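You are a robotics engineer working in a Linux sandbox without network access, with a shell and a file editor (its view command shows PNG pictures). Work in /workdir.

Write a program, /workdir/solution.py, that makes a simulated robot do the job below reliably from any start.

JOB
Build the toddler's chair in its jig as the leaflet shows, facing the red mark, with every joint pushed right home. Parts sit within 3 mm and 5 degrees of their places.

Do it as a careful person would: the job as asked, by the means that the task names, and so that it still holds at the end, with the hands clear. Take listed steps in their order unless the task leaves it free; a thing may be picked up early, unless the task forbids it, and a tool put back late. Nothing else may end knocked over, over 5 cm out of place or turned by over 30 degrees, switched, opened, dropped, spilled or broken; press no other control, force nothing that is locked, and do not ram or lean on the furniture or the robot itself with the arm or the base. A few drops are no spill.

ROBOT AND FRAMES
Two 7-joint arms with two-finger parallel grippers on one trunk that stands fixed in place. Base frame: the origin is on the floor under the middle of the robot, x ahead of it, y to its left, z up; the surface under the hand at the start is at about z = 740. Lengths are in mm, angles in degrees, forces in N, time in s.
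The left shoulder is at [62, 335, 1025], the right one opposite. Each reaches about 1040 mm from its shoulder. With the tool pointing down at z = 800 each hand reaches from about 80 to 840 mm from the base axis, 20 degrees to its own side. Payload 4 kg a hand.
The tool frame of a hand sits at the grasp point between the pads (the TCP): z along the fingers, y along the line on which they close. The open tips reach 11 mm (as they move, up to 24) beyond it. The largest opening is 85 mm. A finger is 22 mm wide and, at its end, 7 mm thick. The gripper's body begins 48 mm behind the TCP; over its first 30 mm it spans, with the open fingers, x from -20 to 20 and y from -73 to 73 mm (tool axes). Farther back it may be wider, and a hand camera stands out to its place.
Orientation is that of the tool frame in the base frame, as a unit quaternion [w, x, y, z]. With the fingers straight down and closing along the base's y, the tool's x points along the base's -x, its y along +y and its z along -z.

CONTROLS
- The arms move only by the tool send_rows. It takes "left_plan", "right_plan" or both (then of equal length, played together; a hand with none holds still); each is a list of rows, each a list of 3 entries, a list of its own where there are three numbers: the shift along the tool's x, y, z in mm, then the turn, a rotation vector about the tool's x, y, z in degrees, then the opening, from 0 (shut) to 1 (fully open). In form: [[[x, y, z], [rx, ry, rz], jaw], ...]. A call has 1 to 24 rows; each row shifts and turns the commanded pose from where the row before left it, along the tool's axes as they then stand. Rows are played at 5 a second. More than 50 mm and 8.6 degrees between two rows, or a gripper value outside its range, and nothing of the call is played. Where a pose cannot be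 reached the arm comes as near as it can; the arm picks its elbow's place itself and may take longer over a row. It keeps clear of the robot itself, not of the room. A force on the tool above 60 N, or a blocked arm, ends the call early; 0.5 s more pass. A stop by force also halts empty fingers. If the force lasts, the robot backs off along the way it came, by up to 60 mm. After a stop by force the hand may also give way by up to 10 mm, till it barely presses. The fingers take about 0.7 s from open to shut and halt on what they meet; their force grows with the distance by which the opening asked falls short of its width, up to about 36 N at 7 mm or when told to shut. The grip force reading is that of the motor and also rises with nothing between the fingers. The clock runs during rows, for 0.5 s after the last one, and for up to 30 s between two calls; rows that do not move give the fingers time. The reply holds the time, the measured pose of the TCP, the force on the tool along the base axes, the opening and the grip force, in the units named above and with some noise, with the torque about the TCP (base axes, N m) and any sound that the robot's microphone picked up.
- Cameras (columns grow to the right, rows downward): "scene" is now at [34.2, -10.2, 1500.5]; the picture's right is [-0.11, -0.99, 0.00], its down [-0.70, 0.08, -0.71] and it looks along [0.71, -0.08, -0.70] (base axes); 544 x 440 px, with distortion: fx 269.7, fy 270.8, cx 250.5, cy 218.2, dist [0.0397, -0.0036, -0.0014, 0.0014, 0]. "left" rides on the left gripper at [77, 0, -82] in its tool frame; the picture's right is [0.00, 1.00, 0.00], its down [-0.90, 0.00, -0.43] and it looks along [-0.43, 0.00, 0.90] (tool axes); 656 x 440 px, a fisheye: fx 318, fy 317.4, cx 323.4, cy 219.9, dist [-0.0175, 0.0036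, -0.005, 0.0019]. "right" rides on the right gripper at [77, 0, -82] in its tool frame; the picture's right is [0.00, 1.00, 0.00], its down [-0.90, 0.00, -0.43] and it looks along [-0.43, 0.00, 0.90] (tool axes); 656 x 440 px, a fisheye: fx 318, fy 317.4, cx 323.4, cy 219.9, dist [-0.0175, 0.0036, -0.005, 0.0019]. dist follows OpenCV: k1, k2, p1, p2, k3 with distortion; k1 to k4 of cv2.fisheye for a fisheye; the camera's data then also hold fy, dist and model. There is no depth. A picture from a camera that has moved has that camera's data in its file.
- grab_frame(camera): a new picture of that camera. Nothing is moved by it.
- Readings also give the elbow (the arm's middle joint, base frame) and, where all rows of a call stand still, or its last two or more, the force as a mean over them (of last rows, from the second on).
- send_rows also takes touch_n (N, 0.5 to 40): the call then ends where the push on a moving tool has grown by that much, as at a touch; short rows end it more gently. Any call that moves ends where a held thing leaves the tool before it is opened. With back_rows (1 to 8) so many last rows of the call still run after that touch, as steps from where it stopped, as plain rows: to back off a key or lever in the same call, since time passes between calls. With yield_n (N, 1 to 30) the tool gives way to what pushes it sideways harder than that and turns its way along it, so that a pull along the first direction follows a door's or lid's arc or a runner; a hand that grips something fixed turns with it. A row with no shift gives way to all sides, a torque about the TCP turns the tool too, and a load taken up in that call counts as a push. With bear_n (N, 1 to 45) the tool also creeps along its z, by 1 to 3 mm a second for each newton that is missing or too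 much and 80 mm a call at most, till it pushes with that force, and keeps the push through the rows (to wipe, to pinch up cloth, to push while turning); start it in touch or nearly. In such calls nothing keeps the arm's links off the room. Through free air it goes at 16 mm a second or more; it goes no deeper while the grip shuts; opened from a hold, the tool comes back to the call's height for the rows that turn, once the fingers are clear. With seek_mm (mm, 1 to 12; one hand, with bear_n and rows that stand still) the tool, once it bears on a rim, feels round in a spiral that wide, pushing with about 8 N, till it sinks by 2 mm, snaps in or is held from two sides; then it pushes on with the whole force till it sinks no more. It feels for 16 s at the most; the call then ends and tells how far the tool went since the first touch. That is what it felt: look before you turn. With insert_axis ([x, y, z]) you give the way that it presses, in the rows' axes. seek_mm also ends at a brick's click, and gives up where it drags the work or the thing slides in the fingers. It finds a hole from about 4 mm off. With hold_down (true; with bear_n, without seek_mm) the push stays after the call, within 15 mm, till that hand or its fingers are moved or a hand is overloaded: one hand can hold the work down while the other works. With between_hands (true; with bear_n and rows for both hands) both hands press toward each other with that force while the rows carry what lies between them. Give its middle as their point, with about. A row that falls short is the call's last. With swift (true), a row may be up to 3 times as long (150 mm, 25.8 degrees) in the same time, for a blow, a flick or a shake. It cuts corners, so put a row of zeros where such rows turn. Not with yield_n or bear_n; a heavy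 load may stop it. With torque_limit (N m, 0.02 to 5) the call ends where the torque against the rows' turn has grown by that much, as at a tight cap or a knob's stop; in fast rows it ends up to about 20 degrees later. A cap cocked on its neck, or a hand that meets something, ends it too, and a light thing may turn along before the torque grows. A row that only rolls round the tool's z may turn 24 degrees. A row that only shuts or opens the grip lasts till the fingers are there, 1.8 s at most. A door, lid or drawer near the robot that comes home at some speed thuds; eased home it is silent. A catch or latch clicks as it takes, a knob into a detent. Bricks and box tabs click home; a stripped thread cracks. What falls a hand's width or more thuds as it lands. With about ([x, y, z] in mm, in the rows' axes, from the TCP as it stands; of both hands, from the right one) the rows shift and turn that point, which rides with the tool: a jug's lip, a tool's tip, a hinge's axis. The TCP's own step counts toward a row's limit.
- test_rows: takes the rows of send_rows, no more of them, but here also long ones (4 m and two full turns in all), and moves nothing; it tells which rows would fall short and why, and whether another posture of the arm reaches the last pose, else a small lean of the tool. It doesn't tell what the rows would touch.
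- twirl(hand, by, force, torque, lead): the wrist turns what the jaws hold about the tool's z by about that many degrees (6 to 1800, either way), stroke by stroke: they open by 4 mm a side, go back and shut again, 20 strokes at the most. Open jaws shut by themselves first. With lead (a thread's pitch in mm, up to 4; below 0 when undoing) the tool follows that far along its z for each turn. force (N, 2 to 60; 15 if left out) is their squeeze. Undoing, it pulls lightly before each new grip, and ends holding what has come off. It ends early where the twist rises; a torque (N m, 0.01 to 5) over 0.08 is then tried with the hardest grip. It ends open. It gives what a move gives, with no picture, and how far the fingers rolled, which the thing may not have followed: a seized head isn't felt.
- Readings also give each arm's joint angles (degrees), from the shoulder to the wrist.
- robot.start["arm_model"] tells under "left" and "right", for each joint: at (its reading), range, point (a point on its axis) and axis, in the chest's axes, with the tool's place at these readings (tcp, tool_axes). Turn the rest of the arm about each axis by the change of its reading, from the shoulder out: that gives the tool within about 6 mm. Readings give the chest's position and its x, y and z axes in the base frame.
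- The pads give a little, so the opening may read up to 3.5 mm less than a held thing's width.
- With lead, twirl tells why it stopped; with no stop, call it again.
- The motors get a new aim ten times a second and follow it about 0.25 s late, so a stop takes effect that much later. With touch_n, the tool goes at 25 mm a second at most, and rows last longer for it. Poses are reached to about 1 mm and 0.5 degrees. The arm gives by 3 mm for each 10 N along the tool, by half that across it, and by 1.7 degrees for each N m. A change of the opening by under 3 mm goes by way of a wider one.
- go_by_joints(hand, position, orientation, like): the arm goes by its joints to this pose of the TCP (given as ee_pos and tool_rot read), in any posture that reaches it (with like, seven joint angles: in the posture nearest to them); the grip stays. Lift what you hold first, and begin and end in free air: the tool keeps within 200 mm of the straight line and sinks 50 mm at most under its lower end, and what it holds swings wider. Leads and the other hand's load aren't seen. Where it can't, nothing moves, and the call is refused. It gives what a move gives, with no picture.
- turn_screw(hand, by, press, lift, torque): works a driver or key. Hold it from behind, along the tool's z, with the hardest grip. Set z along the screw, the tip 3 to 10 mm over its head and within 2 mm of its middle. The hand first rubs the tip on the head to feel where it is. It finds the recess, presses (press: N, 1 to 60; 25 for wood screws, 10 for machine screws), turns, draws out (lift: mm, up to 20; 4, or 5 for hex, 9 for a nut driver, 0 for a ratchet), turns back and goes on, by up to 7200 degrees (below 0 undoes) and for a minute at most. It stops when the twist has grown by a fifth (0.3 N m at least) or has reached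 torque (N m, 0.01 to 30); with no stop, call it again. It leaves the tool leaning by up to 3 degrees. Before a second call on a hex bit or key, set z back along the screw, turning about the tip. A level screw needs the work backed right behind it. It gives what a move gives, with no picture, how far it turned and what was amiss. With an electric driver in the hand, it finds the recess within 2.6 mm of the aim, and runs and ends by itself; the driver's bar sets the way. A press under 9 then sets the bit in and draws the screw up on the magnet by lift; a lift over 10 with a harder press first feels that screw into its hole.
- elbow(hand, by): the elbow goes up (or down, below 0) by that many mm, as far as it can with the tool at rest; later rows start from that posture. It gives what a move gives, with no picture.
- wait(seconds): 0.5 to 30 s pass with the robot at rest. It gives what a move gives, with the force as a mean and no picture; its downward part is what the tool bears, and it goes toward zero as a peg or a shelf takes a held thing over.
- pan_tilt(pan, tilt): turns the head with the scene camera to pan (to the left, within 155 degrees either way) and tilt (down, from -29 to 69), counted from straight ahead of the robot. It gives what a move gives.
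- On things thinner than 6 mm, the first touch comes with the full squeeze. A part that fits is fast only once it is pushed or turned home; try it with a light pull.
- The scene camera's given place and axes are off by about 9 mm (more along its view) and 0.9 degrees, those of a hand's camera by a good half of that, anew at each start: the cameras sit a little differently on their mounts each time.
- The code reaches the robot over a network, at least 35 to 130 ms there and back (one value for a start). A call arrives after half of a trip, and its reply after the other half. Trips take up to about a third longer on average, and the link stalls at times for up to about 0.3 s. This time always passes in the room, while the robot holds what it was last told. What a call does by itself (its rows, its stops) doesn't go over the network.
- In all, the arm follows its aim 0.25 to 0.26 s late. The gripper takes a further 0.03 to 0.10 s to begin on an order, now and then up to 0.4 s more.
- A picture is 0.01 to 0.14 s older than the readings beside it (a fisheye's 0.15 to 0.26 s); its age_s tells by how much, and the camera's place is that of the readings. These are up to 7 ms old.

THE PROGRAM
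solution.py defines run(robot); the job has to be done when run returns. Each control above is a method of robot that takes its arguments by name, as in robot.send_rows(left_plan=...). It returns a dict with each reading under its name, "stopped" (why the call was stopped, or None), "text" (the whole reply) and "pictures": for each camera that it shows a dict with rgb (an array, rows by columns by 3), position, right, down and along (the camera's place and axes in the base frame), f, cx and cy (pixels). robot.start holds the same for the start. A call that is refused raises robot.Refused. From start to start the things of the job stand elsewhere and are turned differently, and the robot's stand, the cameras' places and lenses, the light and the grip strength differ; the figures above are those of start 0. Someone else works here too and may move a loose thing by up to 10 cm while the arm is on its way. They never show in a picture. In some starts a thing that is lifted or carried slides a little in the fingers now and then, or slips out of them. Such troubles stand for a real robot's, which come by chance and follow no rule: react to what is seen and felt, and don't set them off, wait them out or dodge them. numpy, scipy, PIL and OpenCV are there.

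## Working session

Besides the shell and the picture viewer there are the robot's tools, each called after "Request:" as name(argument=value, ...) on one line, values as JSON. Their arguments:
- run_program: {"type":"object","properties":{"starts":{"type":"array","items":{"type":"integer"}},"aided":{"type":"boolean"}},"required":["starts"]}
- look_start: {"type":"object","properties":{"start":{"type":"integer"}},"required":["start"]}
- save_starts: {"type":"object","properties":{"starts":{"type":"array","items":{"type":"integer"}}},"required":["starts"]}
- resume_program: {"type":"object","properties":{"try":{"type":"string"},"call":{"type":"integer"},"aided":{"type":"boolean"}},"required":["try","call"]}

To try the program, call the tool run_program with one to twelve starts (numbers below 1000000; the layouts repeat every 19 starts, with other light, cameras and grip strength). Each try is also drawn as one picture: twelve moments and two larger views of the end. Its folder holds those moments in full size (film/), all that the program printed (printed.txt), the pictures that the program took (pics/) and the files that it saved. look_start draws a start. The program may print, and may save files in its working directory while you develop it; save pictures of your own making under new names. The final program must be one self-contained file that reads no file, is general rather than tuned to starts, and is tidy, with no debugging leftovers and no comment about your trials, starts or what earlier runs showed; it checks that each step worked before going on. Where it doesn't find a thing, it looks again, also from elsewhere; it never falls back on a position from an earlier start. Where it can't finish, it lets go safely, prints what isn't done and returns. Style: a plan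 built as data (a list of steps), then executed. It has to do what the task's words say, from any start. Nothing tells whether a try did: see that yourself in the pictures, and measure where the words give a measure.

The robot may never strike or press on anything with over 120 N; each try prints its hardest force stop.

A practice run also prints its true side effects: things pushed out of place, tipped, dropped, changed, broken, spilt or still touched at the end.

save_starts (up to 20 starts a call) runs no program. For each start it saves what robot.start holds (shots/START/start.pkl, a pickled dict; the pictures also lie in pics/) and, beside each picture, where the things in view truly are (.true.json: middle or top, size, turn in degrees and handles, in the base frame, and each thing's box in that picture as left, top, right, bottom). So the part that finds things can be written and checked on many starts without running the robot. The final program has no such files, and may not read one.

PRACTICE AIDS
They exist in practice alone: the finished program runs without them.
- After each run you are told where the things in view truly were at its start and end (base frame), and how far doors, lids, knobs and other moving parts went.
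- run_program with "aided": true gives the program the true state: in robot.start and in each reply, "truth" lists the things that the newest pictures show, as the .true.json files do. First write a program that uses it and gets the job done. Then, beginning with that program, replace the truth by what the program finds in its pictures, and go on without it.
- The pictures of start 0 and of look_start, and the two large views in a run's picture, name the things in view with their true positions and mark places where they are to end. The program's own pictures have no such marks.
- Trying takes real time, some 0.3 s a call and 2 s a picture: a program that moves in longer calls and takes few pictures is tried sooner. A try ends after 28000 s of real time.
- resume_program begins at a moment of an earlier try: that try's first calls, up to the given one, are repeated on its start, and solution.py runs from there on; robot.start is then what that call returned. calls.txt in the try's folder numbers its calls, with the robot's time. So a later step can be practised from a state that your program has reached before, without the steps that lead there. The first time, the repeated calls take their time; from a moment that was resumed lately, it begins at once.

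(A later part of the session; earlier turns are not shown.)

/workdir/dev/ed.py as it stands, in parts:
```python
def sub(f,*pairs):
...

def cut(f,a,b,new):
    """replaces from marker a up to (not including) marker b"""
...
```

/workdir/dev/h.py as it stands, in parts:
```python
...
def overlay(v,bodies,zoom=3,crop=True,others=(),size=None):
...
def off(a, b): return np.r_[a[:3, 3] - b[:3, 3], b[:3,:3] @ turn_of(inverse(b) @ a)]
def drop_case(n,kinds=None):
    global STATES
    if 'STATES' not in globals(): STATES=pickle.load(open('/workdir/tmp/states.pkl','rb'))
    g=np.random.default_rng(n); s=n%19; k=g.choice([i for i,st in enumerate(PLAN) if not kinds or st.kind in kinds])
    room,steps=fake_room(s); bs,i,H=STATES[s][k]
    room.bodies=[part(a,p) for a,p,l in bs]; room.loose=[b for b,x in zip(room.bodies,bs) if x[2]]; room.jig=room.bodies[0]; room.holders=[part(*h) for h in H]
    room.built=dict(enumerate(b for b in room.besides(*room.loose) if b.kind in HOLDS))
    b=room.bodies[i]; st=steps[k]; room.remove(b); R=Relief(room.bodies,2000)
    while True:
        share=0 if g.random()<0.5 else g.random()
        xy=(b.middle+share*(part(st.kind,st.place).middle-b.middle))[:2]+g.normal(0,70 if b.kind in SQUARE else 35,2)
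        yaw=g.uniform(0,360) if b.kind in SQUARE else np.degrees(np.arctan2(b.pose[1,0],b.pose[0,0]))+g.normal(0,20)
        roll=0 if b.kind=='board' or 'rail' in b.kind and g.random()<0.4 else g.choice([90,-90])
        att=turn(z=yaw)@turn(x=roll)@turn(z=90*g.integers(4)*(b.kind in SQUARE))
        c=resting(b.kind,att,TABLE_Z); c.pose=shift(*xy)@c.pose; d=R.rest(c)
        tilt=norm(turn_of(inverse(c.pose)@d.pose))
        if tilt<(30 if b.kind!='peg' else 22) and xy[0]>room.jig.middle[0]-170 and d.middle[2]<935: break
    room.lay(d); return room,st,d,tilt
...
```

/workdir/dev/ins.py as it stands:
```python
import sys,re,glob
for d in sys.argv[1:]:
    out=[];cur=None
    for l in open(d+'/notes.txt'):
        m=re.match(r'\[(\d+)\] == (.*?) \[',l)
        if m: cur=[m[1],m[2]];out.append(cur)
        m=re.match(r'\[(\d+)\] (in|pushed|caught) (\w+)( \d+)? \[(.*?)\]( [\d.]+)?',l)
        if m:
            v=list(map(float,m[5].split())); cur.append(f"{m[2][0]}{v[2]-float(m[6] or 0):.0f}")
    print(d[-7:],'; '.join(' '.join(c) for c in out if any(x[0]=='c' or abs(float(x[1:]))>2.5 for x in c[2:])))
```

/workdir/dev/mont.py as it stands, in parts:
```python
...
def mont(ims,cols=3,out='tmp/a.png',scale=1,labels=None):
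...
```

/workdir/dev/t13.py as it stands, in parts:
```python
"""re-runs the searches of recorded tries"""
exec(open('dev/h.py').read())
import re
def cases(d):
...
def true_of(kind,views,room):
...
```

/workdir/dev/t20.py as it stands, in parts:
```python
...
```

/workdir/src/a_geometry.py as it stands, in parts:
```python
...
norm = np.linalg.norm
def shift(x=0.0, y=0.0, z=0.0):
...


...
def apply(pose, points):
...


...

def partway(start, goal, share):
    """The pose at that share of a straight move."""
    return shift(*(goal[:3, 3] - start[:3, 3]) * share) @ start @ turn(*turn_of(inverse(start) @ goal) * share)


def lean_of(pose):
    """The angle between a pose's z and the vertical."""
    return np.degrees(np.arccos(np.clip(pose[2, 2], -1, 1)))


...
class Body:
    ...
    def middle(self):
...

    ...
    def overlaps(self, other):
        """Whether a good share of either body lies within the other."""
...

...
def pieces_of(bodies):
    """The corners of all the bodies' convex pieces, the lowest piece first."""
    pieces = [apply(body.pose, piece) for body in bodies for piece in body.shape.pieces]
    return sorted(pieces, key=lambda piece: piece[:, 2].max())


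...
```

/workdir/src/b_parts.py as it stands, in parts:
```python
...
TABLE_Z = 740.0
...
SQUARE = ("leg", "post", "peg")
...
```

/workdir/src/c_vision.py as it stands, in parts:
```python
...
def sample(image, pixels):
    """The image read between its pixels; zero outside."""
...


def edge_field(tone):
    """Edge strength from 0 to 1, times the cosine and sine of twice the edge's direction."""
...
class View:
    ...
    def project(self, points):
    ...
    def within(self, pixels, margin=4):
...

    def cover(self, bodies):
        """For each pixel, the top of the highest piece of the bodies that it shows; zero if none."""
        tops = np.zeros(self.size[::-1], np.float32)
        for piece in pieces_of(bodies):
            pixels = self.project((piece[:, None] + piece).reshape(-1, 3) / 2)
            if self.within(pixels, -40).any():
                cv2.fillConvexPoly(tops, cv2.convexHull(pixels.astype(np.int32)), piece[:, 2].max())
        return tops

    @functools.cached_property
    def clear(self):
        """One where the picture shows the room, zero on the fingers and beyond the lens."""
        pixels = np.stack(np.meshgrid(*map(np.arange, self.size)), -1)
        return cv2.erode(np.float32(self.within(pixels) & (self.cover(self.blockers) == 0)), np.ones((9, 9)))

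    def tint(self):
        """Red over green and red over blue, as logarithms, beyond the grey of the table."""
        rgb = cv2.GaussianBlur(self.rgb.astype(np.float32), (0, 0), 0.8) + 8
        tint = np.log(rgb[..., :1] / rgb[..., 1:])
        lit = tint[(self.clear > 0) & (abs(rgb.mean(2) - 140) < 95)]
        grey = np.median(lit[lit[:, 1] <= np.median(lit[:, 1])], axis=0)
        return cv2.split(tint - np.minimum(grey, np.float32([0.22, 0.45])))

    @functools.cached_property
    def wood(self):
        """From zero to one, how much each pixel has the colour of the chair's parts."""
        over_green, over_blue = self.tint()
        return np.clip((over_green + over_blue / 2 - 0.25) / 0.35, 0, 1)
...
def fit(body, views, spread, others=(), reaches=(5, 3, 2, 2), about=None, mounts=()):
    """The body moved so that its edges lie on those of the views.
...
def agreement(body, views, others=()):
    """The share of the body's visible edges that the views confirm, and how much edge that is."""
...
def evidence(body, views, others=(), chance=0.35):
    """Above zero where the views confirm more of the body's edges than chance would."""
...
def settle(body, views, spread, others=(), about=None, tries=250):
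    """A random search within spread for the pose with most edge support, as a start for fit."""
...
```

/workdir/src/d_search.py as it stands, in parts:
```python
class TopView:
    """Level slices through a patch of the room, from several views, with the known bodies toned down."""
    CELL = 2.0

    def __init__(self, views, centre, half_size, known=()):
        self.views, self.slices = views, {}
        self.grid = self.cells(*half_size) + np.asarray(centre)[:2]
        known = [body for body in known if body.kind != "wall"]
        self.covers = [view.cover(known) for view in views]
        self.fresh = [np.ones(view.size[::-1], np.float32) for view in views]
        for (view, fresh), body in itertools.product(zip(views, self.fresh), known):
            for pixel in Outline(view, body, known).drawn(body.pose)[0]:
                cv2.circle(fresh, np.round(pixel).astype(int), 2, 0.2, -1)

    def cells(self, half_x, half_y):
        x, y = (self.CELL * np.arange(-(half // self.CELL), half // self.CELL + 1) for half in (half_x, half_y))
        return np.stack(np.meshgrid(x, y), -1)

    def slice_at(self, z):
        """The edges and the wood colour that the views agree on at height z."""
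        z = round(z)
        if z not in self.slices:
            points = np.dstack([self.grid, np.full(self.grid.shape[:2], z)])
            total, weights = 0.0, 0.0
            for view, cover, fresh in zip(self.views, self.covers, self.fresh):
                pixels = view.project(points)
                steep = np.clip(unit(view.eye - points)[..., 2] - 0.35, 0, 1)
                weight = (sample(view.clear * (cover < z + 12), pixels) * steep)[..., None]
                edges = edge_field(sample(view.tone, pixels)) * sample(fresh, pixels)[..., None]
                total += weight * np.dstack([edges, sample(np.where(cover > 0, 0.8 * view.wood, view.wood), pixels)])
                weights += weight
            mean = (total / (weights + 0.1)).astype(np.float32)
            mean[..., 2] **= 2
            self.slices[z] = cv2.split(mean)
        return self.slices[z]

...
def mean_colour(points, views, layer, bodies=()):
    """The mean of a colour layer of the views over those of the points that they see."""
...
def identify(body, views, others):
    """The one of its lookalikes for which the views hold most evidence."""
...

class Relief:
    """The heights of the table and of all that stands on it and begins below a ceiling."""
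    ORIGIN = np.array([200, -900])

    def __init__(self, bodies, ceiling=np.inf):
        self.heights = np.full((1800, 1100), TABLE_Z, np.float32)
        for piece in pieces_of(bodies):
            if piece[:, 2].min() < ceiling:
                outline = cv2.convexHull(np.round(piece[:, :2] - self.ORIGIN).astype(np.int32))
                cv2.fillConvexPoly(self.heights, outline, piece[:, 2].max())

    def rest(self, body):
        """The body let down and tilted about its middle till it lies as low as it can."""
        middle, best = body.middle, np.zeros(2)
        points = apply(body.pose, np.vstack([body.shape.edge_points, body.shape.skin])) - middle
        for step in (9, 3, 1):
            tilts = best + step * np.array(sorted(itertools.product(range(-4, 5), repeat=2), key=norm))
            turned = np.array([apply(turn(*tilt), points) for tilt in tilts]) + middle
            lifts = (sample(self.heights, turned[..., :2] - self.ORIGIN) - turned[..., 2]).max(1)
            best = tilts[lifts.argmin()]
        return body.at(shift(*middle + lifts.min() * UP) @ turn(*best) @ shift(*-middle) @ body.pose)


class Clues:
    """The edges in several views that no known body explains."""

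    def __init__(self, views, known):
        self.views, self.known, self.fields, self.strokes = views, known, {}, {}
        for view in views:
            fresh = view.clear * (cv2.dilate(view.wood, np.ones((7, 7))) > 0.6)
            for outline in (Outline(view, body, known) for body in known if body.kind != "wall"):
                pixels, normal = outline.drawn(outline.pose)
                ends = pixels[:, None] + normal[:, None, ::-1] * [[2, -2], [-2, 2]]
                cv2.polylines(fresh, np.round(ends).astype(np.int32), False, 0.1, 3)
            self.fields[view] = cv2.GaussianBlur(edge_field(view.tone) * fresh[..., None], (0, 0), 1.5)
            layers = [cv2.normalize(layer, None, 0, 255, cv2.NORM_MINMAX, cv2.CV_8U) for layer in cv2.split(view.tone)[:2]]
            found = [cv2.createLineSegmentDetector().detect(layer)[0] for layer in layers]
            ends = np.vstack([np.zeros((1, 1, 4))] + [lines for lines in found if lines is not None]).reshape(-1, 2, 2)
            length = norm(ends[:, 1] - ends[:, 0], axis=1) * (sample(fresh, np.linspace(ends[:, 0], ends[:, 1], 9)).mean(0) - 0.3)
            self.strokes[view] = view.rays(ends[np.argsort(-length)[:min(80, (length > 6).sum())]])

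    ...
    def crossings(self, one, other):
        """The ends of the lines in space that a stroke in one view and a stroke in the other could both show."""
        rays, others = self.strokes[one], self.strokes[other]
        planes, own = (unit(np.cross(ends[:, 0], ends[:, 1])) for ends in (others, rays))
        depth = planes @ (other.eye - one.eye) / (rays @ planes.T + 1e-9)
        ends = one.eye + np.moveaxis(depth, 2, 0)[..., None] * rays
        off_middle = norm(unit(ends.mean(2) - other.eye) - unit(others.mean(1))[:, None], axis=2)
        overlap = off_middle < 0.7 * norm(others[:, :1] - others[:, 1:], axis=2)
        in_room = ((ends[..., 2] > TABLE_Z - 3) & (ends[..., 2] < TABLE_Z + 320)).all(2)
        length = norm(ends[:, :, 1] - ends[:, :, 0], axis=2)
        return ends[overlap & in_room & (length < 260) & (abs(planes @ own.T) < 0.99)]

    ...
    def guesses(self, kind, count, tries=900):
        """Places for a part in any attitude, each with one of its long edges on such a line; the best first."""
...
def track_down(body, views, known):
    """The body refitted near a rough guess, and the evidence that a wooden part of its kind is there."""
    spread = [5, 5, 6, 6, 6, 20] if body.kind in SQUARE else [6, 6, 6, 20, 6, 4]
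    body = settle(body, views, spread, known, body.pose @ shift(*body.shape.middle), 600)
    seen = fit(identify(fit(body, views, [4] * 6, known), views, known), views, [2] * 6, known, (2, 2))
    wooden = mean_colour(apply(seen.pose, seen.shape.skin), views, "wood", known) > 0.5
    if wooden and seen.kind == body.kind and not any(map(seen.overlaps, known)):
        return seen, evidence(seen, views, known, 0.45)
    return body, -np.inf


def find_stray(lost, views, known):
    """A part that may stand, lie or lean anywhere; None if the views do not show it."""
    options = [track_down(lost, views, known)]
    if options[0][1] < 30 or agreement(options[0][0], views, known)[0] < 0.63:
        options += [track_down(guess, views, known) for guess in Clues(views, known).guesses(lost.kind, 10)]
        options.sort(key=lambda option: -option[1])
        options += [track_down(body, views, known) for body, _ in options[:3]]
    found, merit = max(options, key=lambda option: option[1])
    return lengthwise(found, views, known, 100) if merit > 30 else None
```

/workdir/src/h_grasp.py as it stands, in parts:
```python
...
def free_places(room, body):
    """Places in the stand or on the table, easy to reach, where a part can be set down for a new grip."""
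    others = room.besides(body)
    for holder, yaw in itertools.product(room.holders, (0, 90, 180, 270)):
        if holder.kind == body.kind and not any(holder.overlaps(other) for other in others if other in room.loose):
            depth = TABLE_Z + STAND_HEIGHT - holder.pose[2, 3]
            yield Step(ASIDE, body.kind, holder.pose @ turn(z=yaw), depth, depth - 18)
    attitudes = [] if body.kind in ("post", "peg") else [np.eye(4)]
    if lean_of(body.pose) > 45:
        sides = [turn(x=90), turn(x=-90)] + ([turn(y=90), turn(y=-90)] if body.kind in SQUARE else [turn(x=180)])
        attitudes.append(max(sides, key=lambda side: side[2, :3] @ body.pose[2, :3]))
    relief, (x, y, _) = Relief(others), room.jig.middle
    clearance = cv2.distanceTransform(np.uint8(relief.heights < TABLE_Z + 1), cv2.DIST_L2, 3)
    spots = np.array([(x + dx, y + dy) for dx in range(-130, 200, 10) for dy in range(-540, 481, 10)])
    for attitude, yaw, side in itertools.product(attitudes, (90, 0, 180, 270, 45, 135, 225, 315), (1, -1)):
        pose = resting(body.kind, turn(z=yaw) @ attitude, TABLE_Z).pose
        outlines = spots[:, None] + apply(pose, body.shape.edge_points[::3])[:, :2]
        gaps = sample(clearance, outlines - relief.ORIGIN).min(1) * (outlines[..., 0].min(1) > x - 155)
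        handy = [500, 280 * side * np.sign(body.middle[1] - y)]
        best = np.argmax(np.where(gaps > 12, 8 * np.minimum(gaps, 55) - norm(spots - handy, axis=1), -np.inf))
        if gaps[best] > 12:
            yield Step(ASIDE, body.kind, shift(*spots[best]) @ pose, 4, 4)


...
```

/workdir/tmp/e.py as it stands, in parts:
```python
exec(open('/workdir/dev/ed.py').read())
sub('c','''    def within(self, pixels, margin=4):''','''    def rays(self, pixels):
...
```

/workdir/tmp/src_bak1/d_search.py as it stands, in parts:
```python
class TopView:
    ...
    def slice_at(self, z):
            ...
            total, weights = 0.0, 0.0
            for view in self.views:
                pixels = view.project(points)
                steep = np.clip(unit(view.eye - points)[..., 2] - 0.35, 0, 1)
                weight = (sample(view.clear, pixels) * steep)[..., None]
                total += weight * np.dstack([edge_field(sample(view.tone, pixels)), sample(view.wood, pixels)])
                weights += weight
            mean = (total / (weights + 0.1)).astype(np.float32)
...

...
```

```bash
cd /workdir && cat tmp/o1.txt tmp/o2.txt | sed 's/_start/_/; s/\.0,/,/g; s/\.0\]/]/g'
```

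```text
017_0 149 plain rail 4  true [([623, -215, 770], 9)] err [ 0.1  0.4 -0.1] (9, [0.77, 511.06]) 7s
017_0 235 pinned rail 4  true [([810, -76, 749], 90)] err [-0.1  0.5  0.8] (90, [0.81, 776.18]) 9s
017_18 58 leg 4  true [([718, -97, 759], 90)] err [-0.4  0.8  0.5] (90, [0.71, 566.01]) 9s
017_18 307 board 4  true [([450, 333, 748], 0)] err [ 0.   0.3 -0.3] (0, [0.7, 926.91]) 9s
017_18 392 peg 12 wide true [([91, -229, 6], 90)] err None None 11s
017_3 98 leg 3  true [([657, 14, 777], 90)] err [0.4 0.3 0.3] (90, [0.79, 533.42]) 6s
020_14 81 leg 3  true [([484, -212, 759], 90)] err [0.2 0.4 0.9] (90, [0.83, 391.06]) 6s
020_14 343 board 4  true [([504, 383, 748], 0)] err [-0.1 -0.2 -0.1] (1, [0.76, 885.67]) 8s
020_14 391 board 4  true [([782, 316, 748], 0)] err [-0.3  0.1  0.7] (179, [0.8, 959.89]) 9s
020_14 618 slat 4  true [] err [] (95, [0.77, 547.68]) 7s
020_14 638 slat 4  true [] err [] (94, [0.75, 551.48]) 6s
020_14 660 slat 4  true [] err [] (85, [0.73, 553.72]) 1s
020_14 682 slat 4  true [] err [] (96, [0.74, 554.37]) 6s
020_14 704 slat 4  true [] err [] (96, [0.82, 550.71]) 1s
020_18 283 board 4  true [([566, 438, 748], 0)] err None None 7s
020_18 319 board 4  true [([566, 438, 748], 0)] err [ 0.4  1.1 -0.6] (179, [0.7, 864.47]) 9s
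020_18 394 board 15 wide true [([682, 286, 748], 0)] err None None 22s
020_18 499 peg 3  true [([620, -358, 746], 90)] err [0.1 1.4 0.9] (91, [0.79, 198.13]) 3s
020_3 221 board 4  true [([654, 360, 748], 0)] err [-0.2  0.1  0.2] (0, [0.81, 971.03]) 9s
020_3 546 slat 15  true [] err [] (10, [0.43, 1533.8]) 6s
020_3 640 slat 3  true [] err [] (1, [0.73, 353.84]) 5s
020_3 654 slat 3  true [] err [] (9, [0.63, 177.36]) 0s
020_3 664 slat 4  true [] err [] (0, [0.61, 844.82]) 6s
020_3 686 slat 3  true [] err [] (179, [0.73, 355.41]) 5s
Traceback (most recent call last):
  File "/workdir/dev/t13.py", line 18, in <module>
    for c,room,lost,views in cases(d):
                             ~~~~~^^^
  File "/workdir/dev/t13.py", line 5, in cases
    L,V,N=load(d); lines=[re.match(r'\[(\d+)\] (.*)',l) for l in open(d+'/notes.txt')]; lines=[(int(m[1]),m[2]) for m in lines if m]
          ~~~~^^^
  File "<string>", line 99, in load
  File "<string>", line 62, in load_run
FileNotFoundError: [Errno 2] No such file or directory: 'runs/018_14/log.pkl'
022_1 163 plain rail 4  true [([531, -274, 757], 0)] err [-1.  -0.2  0.5] (1, [0.78, 588.11]) 7s
022_1 190 plain rail 4  true [([561, -274, 749], 90)] err [-0.6  1.   0.5] (88, [0.71, 642.09]) 8s
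022_1 549 slat 15  true [] err [] (6, [0.69, 1259.44]) 1s
022_1 602 leg 15 wide true [([675, -90, 823], 0)] err None None 34s
022_1 659 leg 15 wide true [([675, 100, 823], 0)] err None None 32s
022_1 719 leg 15 wide true [([675, 100, 823], 0)] err None None 33s
022_1 778 leg 15 wide true [([675, 100, 823], 0)] err None None 32s
022_4 457 slat 4  true [] err [] (7, [0.66, 554.33]) 1s
022_5 510 slat 15  true [] err [] (6, [0.68, 1369.12]) 1s
022_5 585 slat 15  true [] err [] (180, [0.63, 1085.23]) 5s
022_5 642 slat 15  true [] err [] (180, [0.63, 1123.59]) 5s
022_5 700 slat 15  true [] err [] (180, [0.63, 1084.59]) 5s
022_6 252 board 4  true [([553, 255, 748], 0)] err [0.  0.3 0.1] (179, [0.77, 919.54]) 9s
022_6 301 board 4  true [([525, 275, 748], 0)] err [ 0.5 -0.3  0.2] (179, [0.63, 853.59]) 8s
022_6 397 peg 4  true [([581, -320, 746], 90)] err [ 0.6 -0.7  0.3] (90, [0.69, 277.74]) 4s
022_6 526 slat 4  true [] err [] (5, [0.7, 534.94]) 1s
022_8 357 pinned rail 14  true [([533, 99, 927], 1)] err [ 0.5 -0.   1.6] (2, [0.71, 1997.04]) 7s
022_8 431 leg 15 wide true [([703, -11, 772], 101)] err [ 0.8 -0.1  1.3] (101, [0.7, 1513.33]) 37s
022_8 556 leg 15 wide true [([616, 106, 833], 20)] err None None 30s
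022_8 613 leg 14  true [([608, 107, 828], 32)] err [0.5 0.4 2. ] (32, [0.68, 1660.6]) 8s
022_9 220 pinned rail 4  true [([590, -221, 765], 0)] err [0.9 0.2 0.4] (0, [0.71, 773.06]) 8s
022_9 307 board 14  true [([484, 18, 907], 26)] err [-0.4  0.5 -0.4] (154, [0.67, 2450.59]) 6s
022_9 413 board 14  true [([471, 17, 905], 19)] err [ 33.7   4.  -60.6] (96, [0.3, 1582.59]) 6s
022_14 325 board 4  true [([728, 318, 748], 0)] err [-0.4  0.4  0.6] (2, [0.79, 958.77]) 8s
022_14 418 post 4  true [([799, -252, 793], 90)] err [-0.7  0.2  1.5] (90, [0.78, 817.16]) 8s
LENGTHWISE slat -9.0 20.794825704531107 11.3210706103903
022_14 533 slat 15  true [] err [] (178, [0.58, 1182.67]) 5s
023_10 103 leg 3  true [([540, -517, 805], 0)] err [ 0.2 -0.3  0.7] (0, [0.76, 453.02]) 6s
023_10 215 pinned rail 4  true [([595, -266, 749], 90)] err [ 56.8 -15.7   0.6] (88, [0.82, 641.1]) 7s
023_10 242 pinned rail 4  true [([605, -266, 749], 90)] err [-0.1  0.2  0.3] (89, [0.78, 716.86]) 8s
023_10 266 pinned rail 4  true [([550, -251, 749], 90)] err [-0.1  0.7  0.9] (88, [0.77, 737.29]) 8s
023_10 456 board 14  true [([478, 177, 854], 94)] err [-0.1  0.5 -0.2] (94, [0.76, 1377.64]) 8s
023_10 501 board 15  true [([478, 177, 854], 94)] err [0.1 0.6 0. ] (86, [0.76, 1356.4]) 7s
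023_10 549 board 15  true [([478, 177, 854], 94)] err [0.  0.6 0.1] (86, [0.74, 1242.55]) 6s
LENGTHWISE board 45.75 40.19498656946543 -8.306021320784062
023_10 597 board 15  true [([478, 177, 854], 94)] err [0.3 0.7 1. ] (94, [0.69, 1044.5]) 5s
023_11 84 leg 4  true [([689, -277, 762], 88)] err [-0.1  0.6  1.3] (88, [0.8, 514.84]) 8s
023_11 220 plain rail 14  true [([487, -31, 841], 66)] err [-0.1 -0.1  0.1] (66, [0.75, 1232.65]) 6s
023_11 267 plain rail 14  true [([487, -31, 841], 66)] err [-0.1 -0.1  0. ] (66, [0.71, 1276.24]) 6s
023_11 314 plain rail 15  true [([487, -31, 841], 66)] err [ 0.  -0.   0.5] (66, [0.73, 1306.76]) 5s
023_11 364 plain rail 15 wide true [([487, -31, 841], 66)] err [-0.  -0.2 -0.1] (114, [0.73, 994.43]) 25s
023_12 125 leg 14  true [([529, -318, 857], 0)] err [-0.5  0.5  0.2] (0, [0.68, 1296.58]) 6s
023_12 171 leg 15  true [([529, -318, 857], 0)] err [-0.1  0.3  0.3] (0, [0.68, 1327.47]) 7s
023_12 220 leg 4  true [([529, -318, 857], 0)] err [-0.5  0.4  0.2] (0, [0.68, 507.38]) 7s
023_12 247 leg 4  true [([529, -318, 857], 0)] err None None 6s
023_12 264 leg 15 wide true [([529, -318, 857], 0)] err [-0.4  0.4  0.5] (0, [0.68, 985.17]) 28s
023_13 63 leg 4  true [([553, 69, 777], 90)] err [-0.1  1.   0.1] (90, [0.73, 629.38]) 7s
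023_13 116 leg 4  true [([767, 89, 759], 90)] err [-0.4 -0.1  0.7] (90, [0.79, 652.17]) 8s
023_13 165 leg 4  true [([642, -190, 759], 90)] err None None 7s
023_13 189 leg 4  true [([780, -12, 759], 90)] err [ 1.1  0.1 -0.3] (89, [0.76, 637.29]) 8s
023_13 211 leg 4  true [([641, -143, 759], 90)] err [-0.5  0.5  0.9] (90, [0.76, 621.46]) 9s
023_13 259 leg 4  true [([733, 7, 782], 68)] err [-0.   0.4 -0.6] (67, [0.77, 664.51]) 8s
023_13 345 leg 4  true [([731, -80, 773], 99)] err [-0.6 -0.2  0.7] (99, [0.75, 651.63]) 8s
023_13 372 leg 4  true [([760, -103, 765], 90)] err [ 0.3 -0.4 -0.4] (90, [0.79, 687.82]) 9s
023_13 399 leg 4  true [([739, -281, 759], 90)] err [-0.1  0.5  0.5] (90, [0.74, 540.73]) 9s
023_13 424 leg 4  true [([771, -101, 759], 90)] err [-0.3  0.5 -0.5] (90, [0.77, 551.66]) 8s
023_13 442 pinned rail 4  true [([711, -154, 749], 90)] err [-0.1  0.6  0.7] (91, [0.8, 777.62]) 1s
023_15 103 leg 3  true [([586, -542, 805], 0)] err [0.2 0.  1.2] (0, [0.7, 493.71]) 6s
023_15 364 peg 4  true [([639, -307, 746], 90)] err [-0.1  0.   2.8] (95, [0.61, 293.28]) 5s
023_15 390 peg 15  true [([604, -66, 931], 0)] err [ 0.4  0.3 -0.1] (0, [0.72, 878.91]) 5s
023_15 441 peg 15  true [([604, -66, 931], 0)] err [ 0.5  0.4 -0.5] (179, [0.61, 879.81]) 4s
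023_15 492 peg 15 wide true [([604, -66, 931], 0)] err None None 15s
023_7 148 plain rail 3  true [([502, -128, 757], 0)] err [0.2 0.1 0.4] (0, [0.82, 432.09]) 5s
023_7 172 plain rail 4  true [([509, 4, 767], 90)] err [-0.1  0.8  0.3] (88, [0.75, 652.12]) 7s
023_7 217 plain rail 4  true [([576, -178, 757], 0)] err [ 0.5 -0.3  0.8] (179, [0.8, 572.15]) 7s
023_7 242 plain rail 4  true [([817, -106, 749], 90)] err [ 0.1  0.1 -0.3] (91, [0.74, 557.69]) 7s
023_7 273 plain rail 4  true [([687, -24, 771], 73)] err [-0.3 -0.8  0.9] (108, [0.76, 623.99]) 7s
023_7 298 plain rail 4  true [([709, -9, 767], 54)] err [-0.5 -0.1 -0. ] (54, [0.81, 637.43]) 7s
023_7 338 plain rail 4  true [([819, -107, 749], 90)] err [-0.4  0.4  0.3] (91, [0.79, 646.24]) 1s
023_7 351 plain rail 4  true [([819, -107, 749], 90)] err [-0.7  0.2  0.5] (90, [0.77, 651.32]) 1s
```

```bash
cd /workdir && export OMP_NUM_THREADS=1 && (python dev/t20.py runs/023_start12:247 runs/023_start13:165 runs/022_start9:413 runs/023_start10:215 runs/020_start18:394,283; python - <<'E'
__name__='x'
exec(open('dev/t13.py').read())
for c,room,lost,views in cases('runs/023_start10'):
    if c==215: print([(t['centre'],t['tilt']) for t in true_of(lost.kind,views,room)])
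E
)
```

```text
023_start12 247 leg 0 guess [563, 617, 619, 630, 640, 626, 634, 667, 678, 655] -> [571, 611, 619, 623, 642, 632, 636, 665, 682, 658] best 571 -1 0.24 1 1 4s
023_start13 165 leg 90 guess [82, 2, 91, 4, 79, 81, 13, 72, 84, 12] -> [78, 1, 86, 1, 85, 80, 5, 64, 86, 6] best 85 17 0.49 1 1 4s
022_start9 413 board 19 guess [141, 127, 104, 151, 45, 58, 67, 61, 54, 59] -> [146, 117, 106, 151, 50, 61, 70, 65, 47, 61] best 70 62 0.54 1 1 4s
023_start10 215 pinned rail 90 guess [2, 2, 5, 9, 10, 12, 6, 8, 5, 4] -> [1, 1, 1, 1, 1, 1, 1, 1, 1, 1] best 1 236 0.82 1 1 4s
020_start18 283 board 0 guess [454, 481, 484, 420, 3, 419, 468, 412, 398, 481] -> [453, 479, 490, 422, 1, 421, 475, 419, 407, 474] best 422 2 0.46 0 1 4s
020_start18 394 board 0 guess [643, 635, 596, 597, 575, 3, 9, 296, 374, 296] -> [645, 637, 601, 604, 578, 1, 2, 294, 382, 288] best 645 -1 0.44 1 1 3s
[([595.0, -266.0, 749.0], 90), ([652.0, -282.0, 749.0], 90)]
```

View /workdir/tmp/a.png

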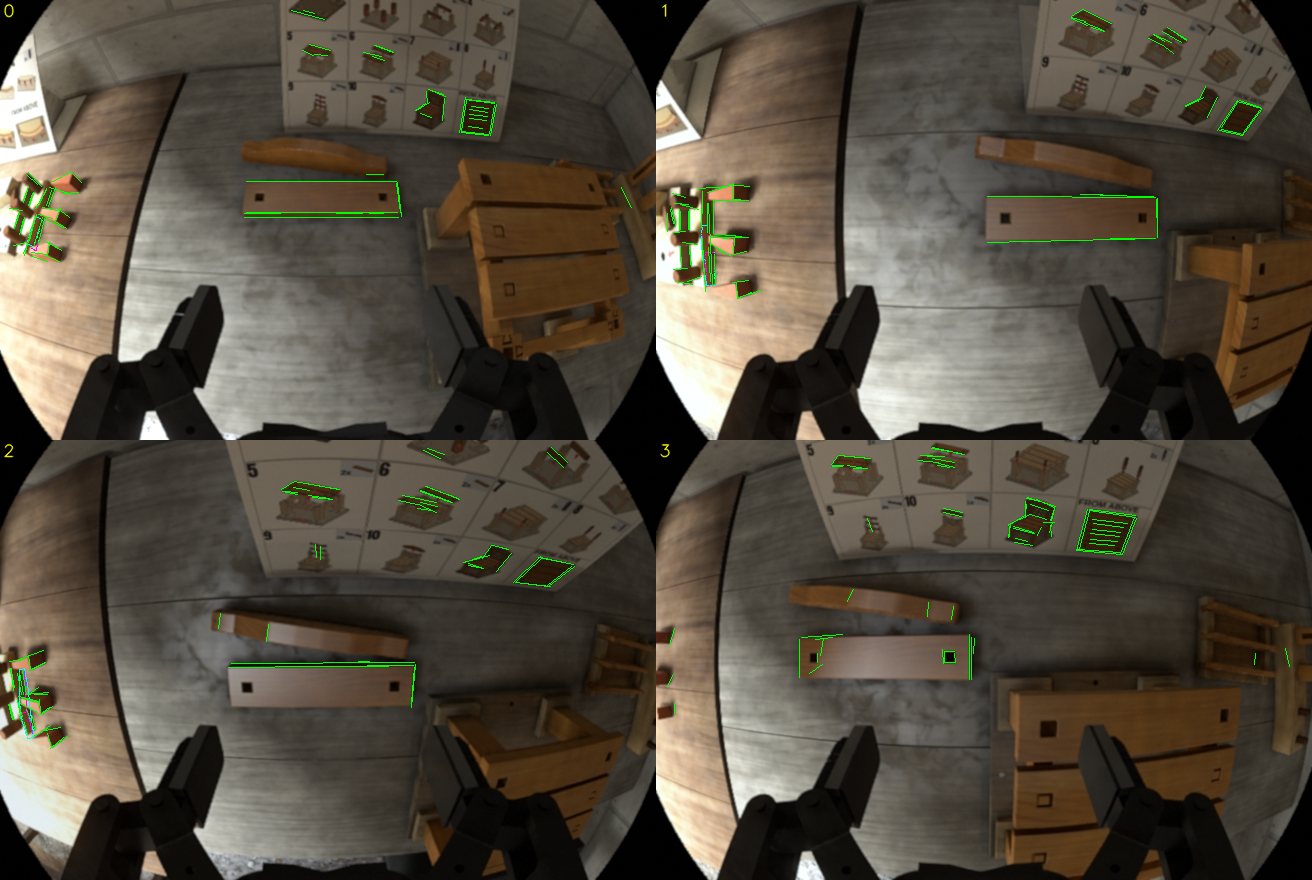

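```bash
cd /workdir && export OMP_NUM_THREADS=1 && cat > dev/t21.py <<'E'
__name__='x'
exec(open('dev/t13.py').read())
def td(body, views, known):
    spread = [5, 5, 6, 6, 6, 20] if body.kind in SQUARE else [6, 6, 6, 20, 6, 4]
    body = settle(body, views, spread, known, body.pose @ shift(*body.shape.middle), 600)
    return fit(identify(fit(body, views, [4] * 6, known), views, known), views, [2] * 6, known, (2, 2))
for d in sys.argv[1:]:
    d,_,only=d.partition(':')
    for c,room,lost,views in cases(d):
        if only and str(c) not in only.split(','): continue
        T=true_of(lost.kind,views,room); vs=views if os.environ.get('ALL') else views[:4]; K=room.bodies
        e=lambda b:round(min(norm(b.middle-x['centre']) for x in T)) if T else 0
        R=[td(g,vs,K) for g in Clues(vs,K).guesses(lost.kind,10)]
        print(d,c,lost.kind,[(t['centre'],t['tilt']) for t in T])
        for b in R: print('  ',e(b),b.middle.round(),np.round(agreement(b,vs,K),2),'wood',round(mean_colour(apply(b.pose,b.shape.skin),vs,'wood',K),2),[k.kind for k in K if b.overlaps(k)])
        b=max(R,key=lambda b:evidence(b,vs,K,0.45)); mont([overlay(v,[b],1,False,K) for v in vs[:4]],2)
E
python dev/t21.py runs/020_start18:394 runs/023_start13:165 runs/022_start9:413
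```

```text
runs/020_start18 394 board [([682.0, 286.0, 748.0], 0)]
   645 [622. 927. 714.] [  0.44 169.64] wood 0.73 []
   637 [676. 922. 721.] [  0.43 269.29] wood 0.69 []
   601 [661. 887. 750.] [  0.42 264.64] wood 0.71 []
   604 [668. 890. 750.] [  0.43 160.99] wood 0.7 []
   578 [685. 864. 769.] [  0.36 368.16] wood 0.54 []
   1 [682. 287. 748.] [  0.76 906.96] wood 0.37 []
   1 [682. 287. 748.] [  0.76 906.97] wood 0.37 []
   294 [825.  40. 822.] [  0.25 512.61] wood 0.34 []
   380 [888. -14. 858.] [  0.33 168.67] wood 0.09 []
   284 [841.  52. 764.] [  0.73 276.2 ] wood 0.11 ['leaflet']
runs/023_start13 165 leg [([642.0, -190.0, 759.0], 90)]
   78 [ 698. -139.  740.] [  0.48 324.6 ] wood 0.81 []
   1 [ 642. -189.  760.] [  0.81 414.88] wood 0.91 ['pinned rail']
   86 [ 705. -137.  734.] [  0.49 372.01] wood 0.77 []
   1 [ 642. -189.  760.] [  0.81 414.4 ] wood 0.91 ['pinned rail']
   85 [ 705. -137.  734.] [  0.49 402.47] wood 0.79 []
   80 [ 700. -135.  759.] [  0.41 413.03] wood 0.74 []
   1 [ 642. -189.  760.] [  0.8  414.87] wood 0.91 ['pinned rail']
   60 [ 699. -176.  745.] [  0.52 353.92] wood 0.89 ['pinned rail']
   86 [ 705. -137.  734.] [  0.49 373.73] wood 0.77 []
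   1 [ 642. -189.  760.] [  0.81 414.87] wood 0.91 ['pinned rail']
runs/022_start9 413 board [([471.0, 17.0, 905.0], 19), ([519.0, 6.0, 916.0], 90)]
   144 [509.   5. 766.] [  0.62 247.62] wood 0.68 ['jig']
   117 [508.   5. 794.] [  0.51 404.62] wood 0.62 []
   104 [510.  24. 808.] [  0.44 382.39] wood 0.75 ['jig', 'pinned rail']
   152 [508. 125. 804.] [  0.32 567.22] wood 0.21 []
   54 [506.  20. 865.] [  0.61 730.96] wood 0.78 ['pinned rail', 'pinned rail']
   62 [506.  48. 865.] [  0.51 857.84] wood 0.67 ['pinned rail']
   70 [505.  21. 844.] [  0.54 653.94] wood 0.72 []
   68 [505. -36. 865.] [  0.54 763.24] wood 0.71 ['pinned rail']
   45 [506.  41. 891.] [  0.51 903.4 ] wood 0.81 ['pinned rail']
   61 [505.  48. 864.] [  0.52 854.63] wood 0.67 ['pinned rail']
```

View /workdir/tmp/a.png

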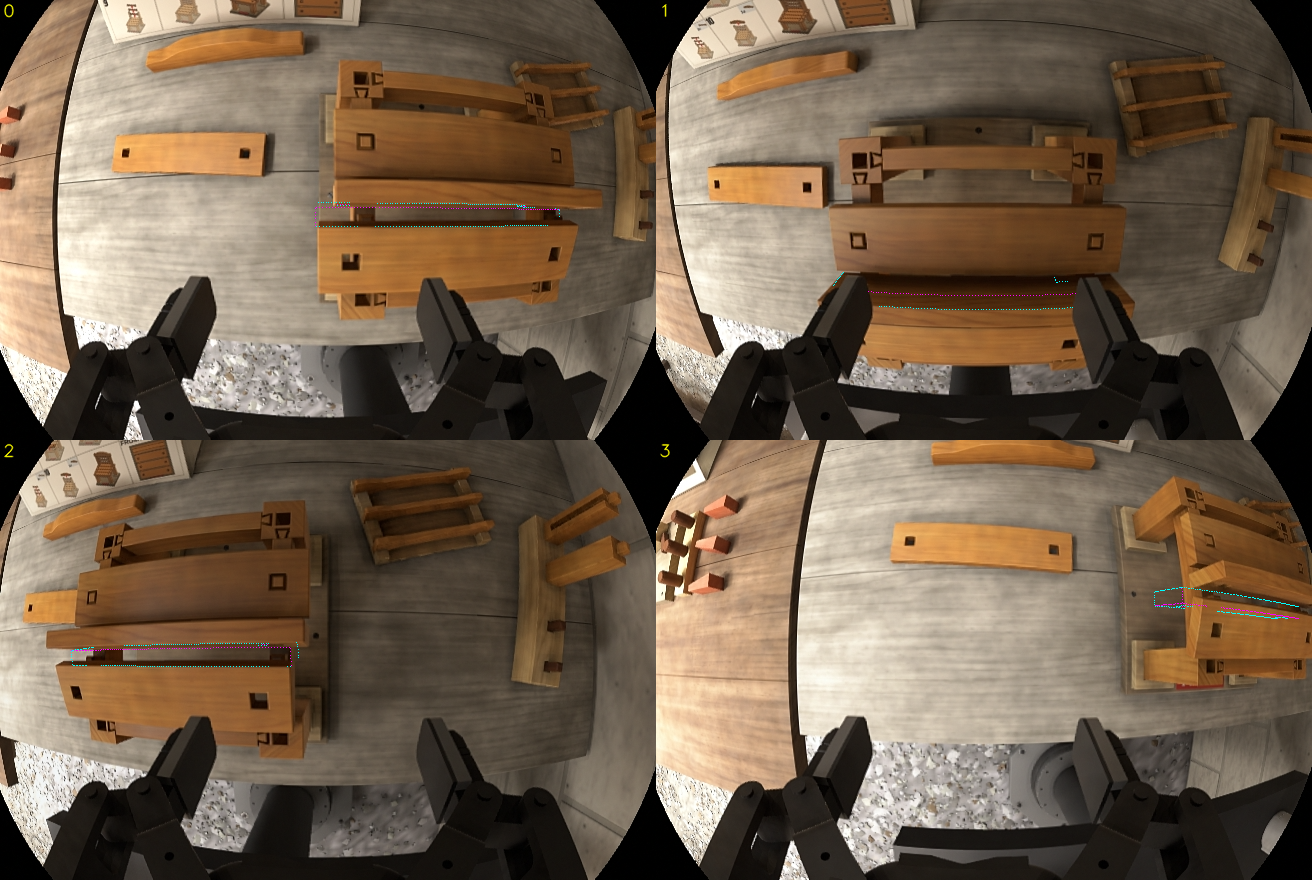

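```bash
cd /workdir && export OMP_NUM_THREADS=1 && python - <<'E'
exec(open('dev/ed.py').read())
s=open('src/d_search.py').read()
i=s.index('class Relief'); j=s.index('class Clues')
open('dev/relief.py','w').write(s[i:j])
sub('dev/h.py',"def drop_case(n,kinds=None):","exec(open('/workdir/dev/relief.py').read())\ndef drop_case(n,kinds=None):")
cut('d','class Relief','class Clues','')
cut('d','class TopView','    def cells','''class TopView:
    """Level slices through a patch of the room, put together from several views."""
    CELL = 2.0

    def __init__(self, views, centre, half_size):
        self.views, self.slices = views, {}
        self.grid = self.cells(*half_size) + centre

''')
sub('d','''            for view, cover, fresh in zip(self.views, self.covers, self.fresh):
''','''            for view in self.views:
''','''                weight = (sample(view.clear * (cover < z + 12), pixels) * steep)[..., None]
                edges = edge_field(sample(view.tone, pixels)) * sample(fresh, pixels)[..., None]
                total += weight * np.dstack([edges, sample(np.where(cover > 0, 0.8 * view.wood, view.wood), pixels)])
''','''                weight = (sample(view.clear, pixels) * steep)[..., None]
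                total += weight * np.dstack([edge_field(sample(view.tone, pixels)), sample(view.wood, pixels)])
''',
'''        in_room = ((ends[..., 2] > TABLE_Z - 3) & (ends[..., 2] < TABLE_Z + 320)).all(2)
''','''        in_reach = ((ends > [250, -720, TABLE_Z - 3]) & (ends < [1100, 720, TABLE_Z + 320])).all((2, 3))
''','overlap & in_room &','overlap & in_reach &',
'''views, "wood", known) > 0.5
    if wooden and seen.kind == body.kind and not any(map(seen.overlaps, known)):
        return seen, evidence(seen, views, known, 0.45)
''','''views, "wood", known) > 0.3
    if wooden and seen.kind == body.kind and not any(map(seen.overlaps, known)):
        return seen, evidence(seen, views, known, 0.45)
''','''if merit > 30 else None
''','''if merit > 25 and agreement(found, views, known)[0] > 0.56 else None
''','np.ones((7, 7))) > 0.6)','np.ones((7, 7))) > 0.5)','.guesses(lost.kind, 10)','.guesses(lost.kind, 8 + len(views))')
cut('c','    def cover(self, bodies):','    def tint(self):','''    @functools.cached_property
    def clear(self):
        """One where the picture shows the room, zero on the fingers and beyond the lens."""
        clear = np.float32(self.within(np.stack(np.meshgrid(*map(np.arange, self.size)), -1)))
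        for piece in pieces_of(self.blockers):
            pixels = self.project((piece[:, None] + piece).reshape(-1, 3) / 2)
            if self.within(pixels, -40).any():
                cv2.fillConvexPoly(clear, cv2.convexHull(pixels.astype(np.int32)), 0)
        return cv2.erode(clear, np.ones((9, 9)))

''')
sub('a','''    """The corners of all the bodies' convex pieces, the lowest piece first."""
    pieces = [apply(body.pose, piece) for body in bodies for piece in body.shape.pieces]
    return sorted(pieces, key=lambda piece: piece[:, 2].max())
''','''    """The corners of all the bodies' convex pieces."""
    return [apply(body.pose, piece) for body in bodies for piece in body.shape.pieces]
''')
cut('a','def partway(','def lean_of','')
sub('h','''    relief, (x, y, _) = Relief(others), room.jig.middle
    clearance = cv2.distanceTransform(np.uint8(relief.heights < TABLE_Z + 1), cv2.DIST_L2, 3)
''','''    bare, corner, (x, y, _) = np.ones((1800, 1100), np.uint8), np.array([200, -900]), room.jig.middle
    for piece in pieces_of(others):
        cv2.fillConvexPoly(bare, cv2.convexHull(np.round(piece[:, :2] - corner).astype(np.int32)), 0)
    clearance = cv2.distanceTransform(bare, cv2.DIST_L2, 3)
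''','outlines - relief.ORIGIN','outlines - corner')
E
grep -n "cover\b\|partway\|Relief" src/*.py dev/rec.py; python dev/t13.py runs/020_start18 runs/023_start12:247 runs/023_start15:492 runs/022_start8:556 runs/022_start9:413 runs/020_start3:546; python dev/ins.py runs/022_start{1,2,4,5,6,8,9,14} runs/023*
```

```text
src/i_look.py:115:def recover(room, views):
src/i_look.py:146:    recover(room, views)
src/i_look.py:149:        recover(room, views)
020_start18 283 board 4  true [([566.0, 438.0, 748.0], 0)] err [0.1 0.9 0.4] (1, [0.78, 876.15]) 10s
020_start18 319 board 4  true [([566.0, 438.0, 748.0], 0)] err [ 0.4  1.1 -0.6] (179, [0.7, 864.47]) 10s
020_start18 394 board 15  true [([682.0, 286.0, 748.0], 0)] err [0.3 1.  0.2] (0, [0.74, 1880.26]) 8s
020_start18 499 peg 3  true [([620.0, -358.0, 746.0], 90)] err [0.1 1.4 0.9] (91, [0.79, 198.13]) 4s
023_start12 247 leg 4  true [([529.0, -318.0, 857.0], 0)] err None None 7s
023_start15 492 peg 15 wide true [([604.0, -66.0, 931.0], 0)] err None None 33s
022_start8 556 leg 15  true [([616.0, 106.0, 833.0], 20)] err [0.6 0.3 0.9] (20, [0.62, 2016.07]) 8s
022_start9 413 board 14 wide true [([471.0, 17.0, 905.0], 19)] err [ 48.1 -10.9  11. ] (90, [0.65, 2239.93]) 52s
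020_start3 546 slat 15  true [] err [] (170, [0.42, 1550.88]) 7s
_start1 204 front rail i27 i0; 431 left post i46 i1; 468 right post i31 i1
_start2 
_start4 365 left post i32 i0; 471 middle slat i-3 p1
_start5 178 left rail i24 p26 p26 p24
_start6 
_start8 112 front right leg i12 i1; 189 left rail i24; 227 left rail i17 p16 p15; 275 left rail i21 p14; 309 left rail i38 i40 i18; 478 back left leg i16 i16 i16 i16 i16 i16
_start9 352 front middle board i13 i0; 385 front middle board i11
start14 174 left rail i33 i1; 211 right rail i3 p-0
start10 279 left rail i34 i1
start11 141 front right leg i14 i1
start12 
start13 227 back right leg i-9; 456 front left leg i15 i14 i15 i15 i15 i14 i0
start15 
_start7 
```

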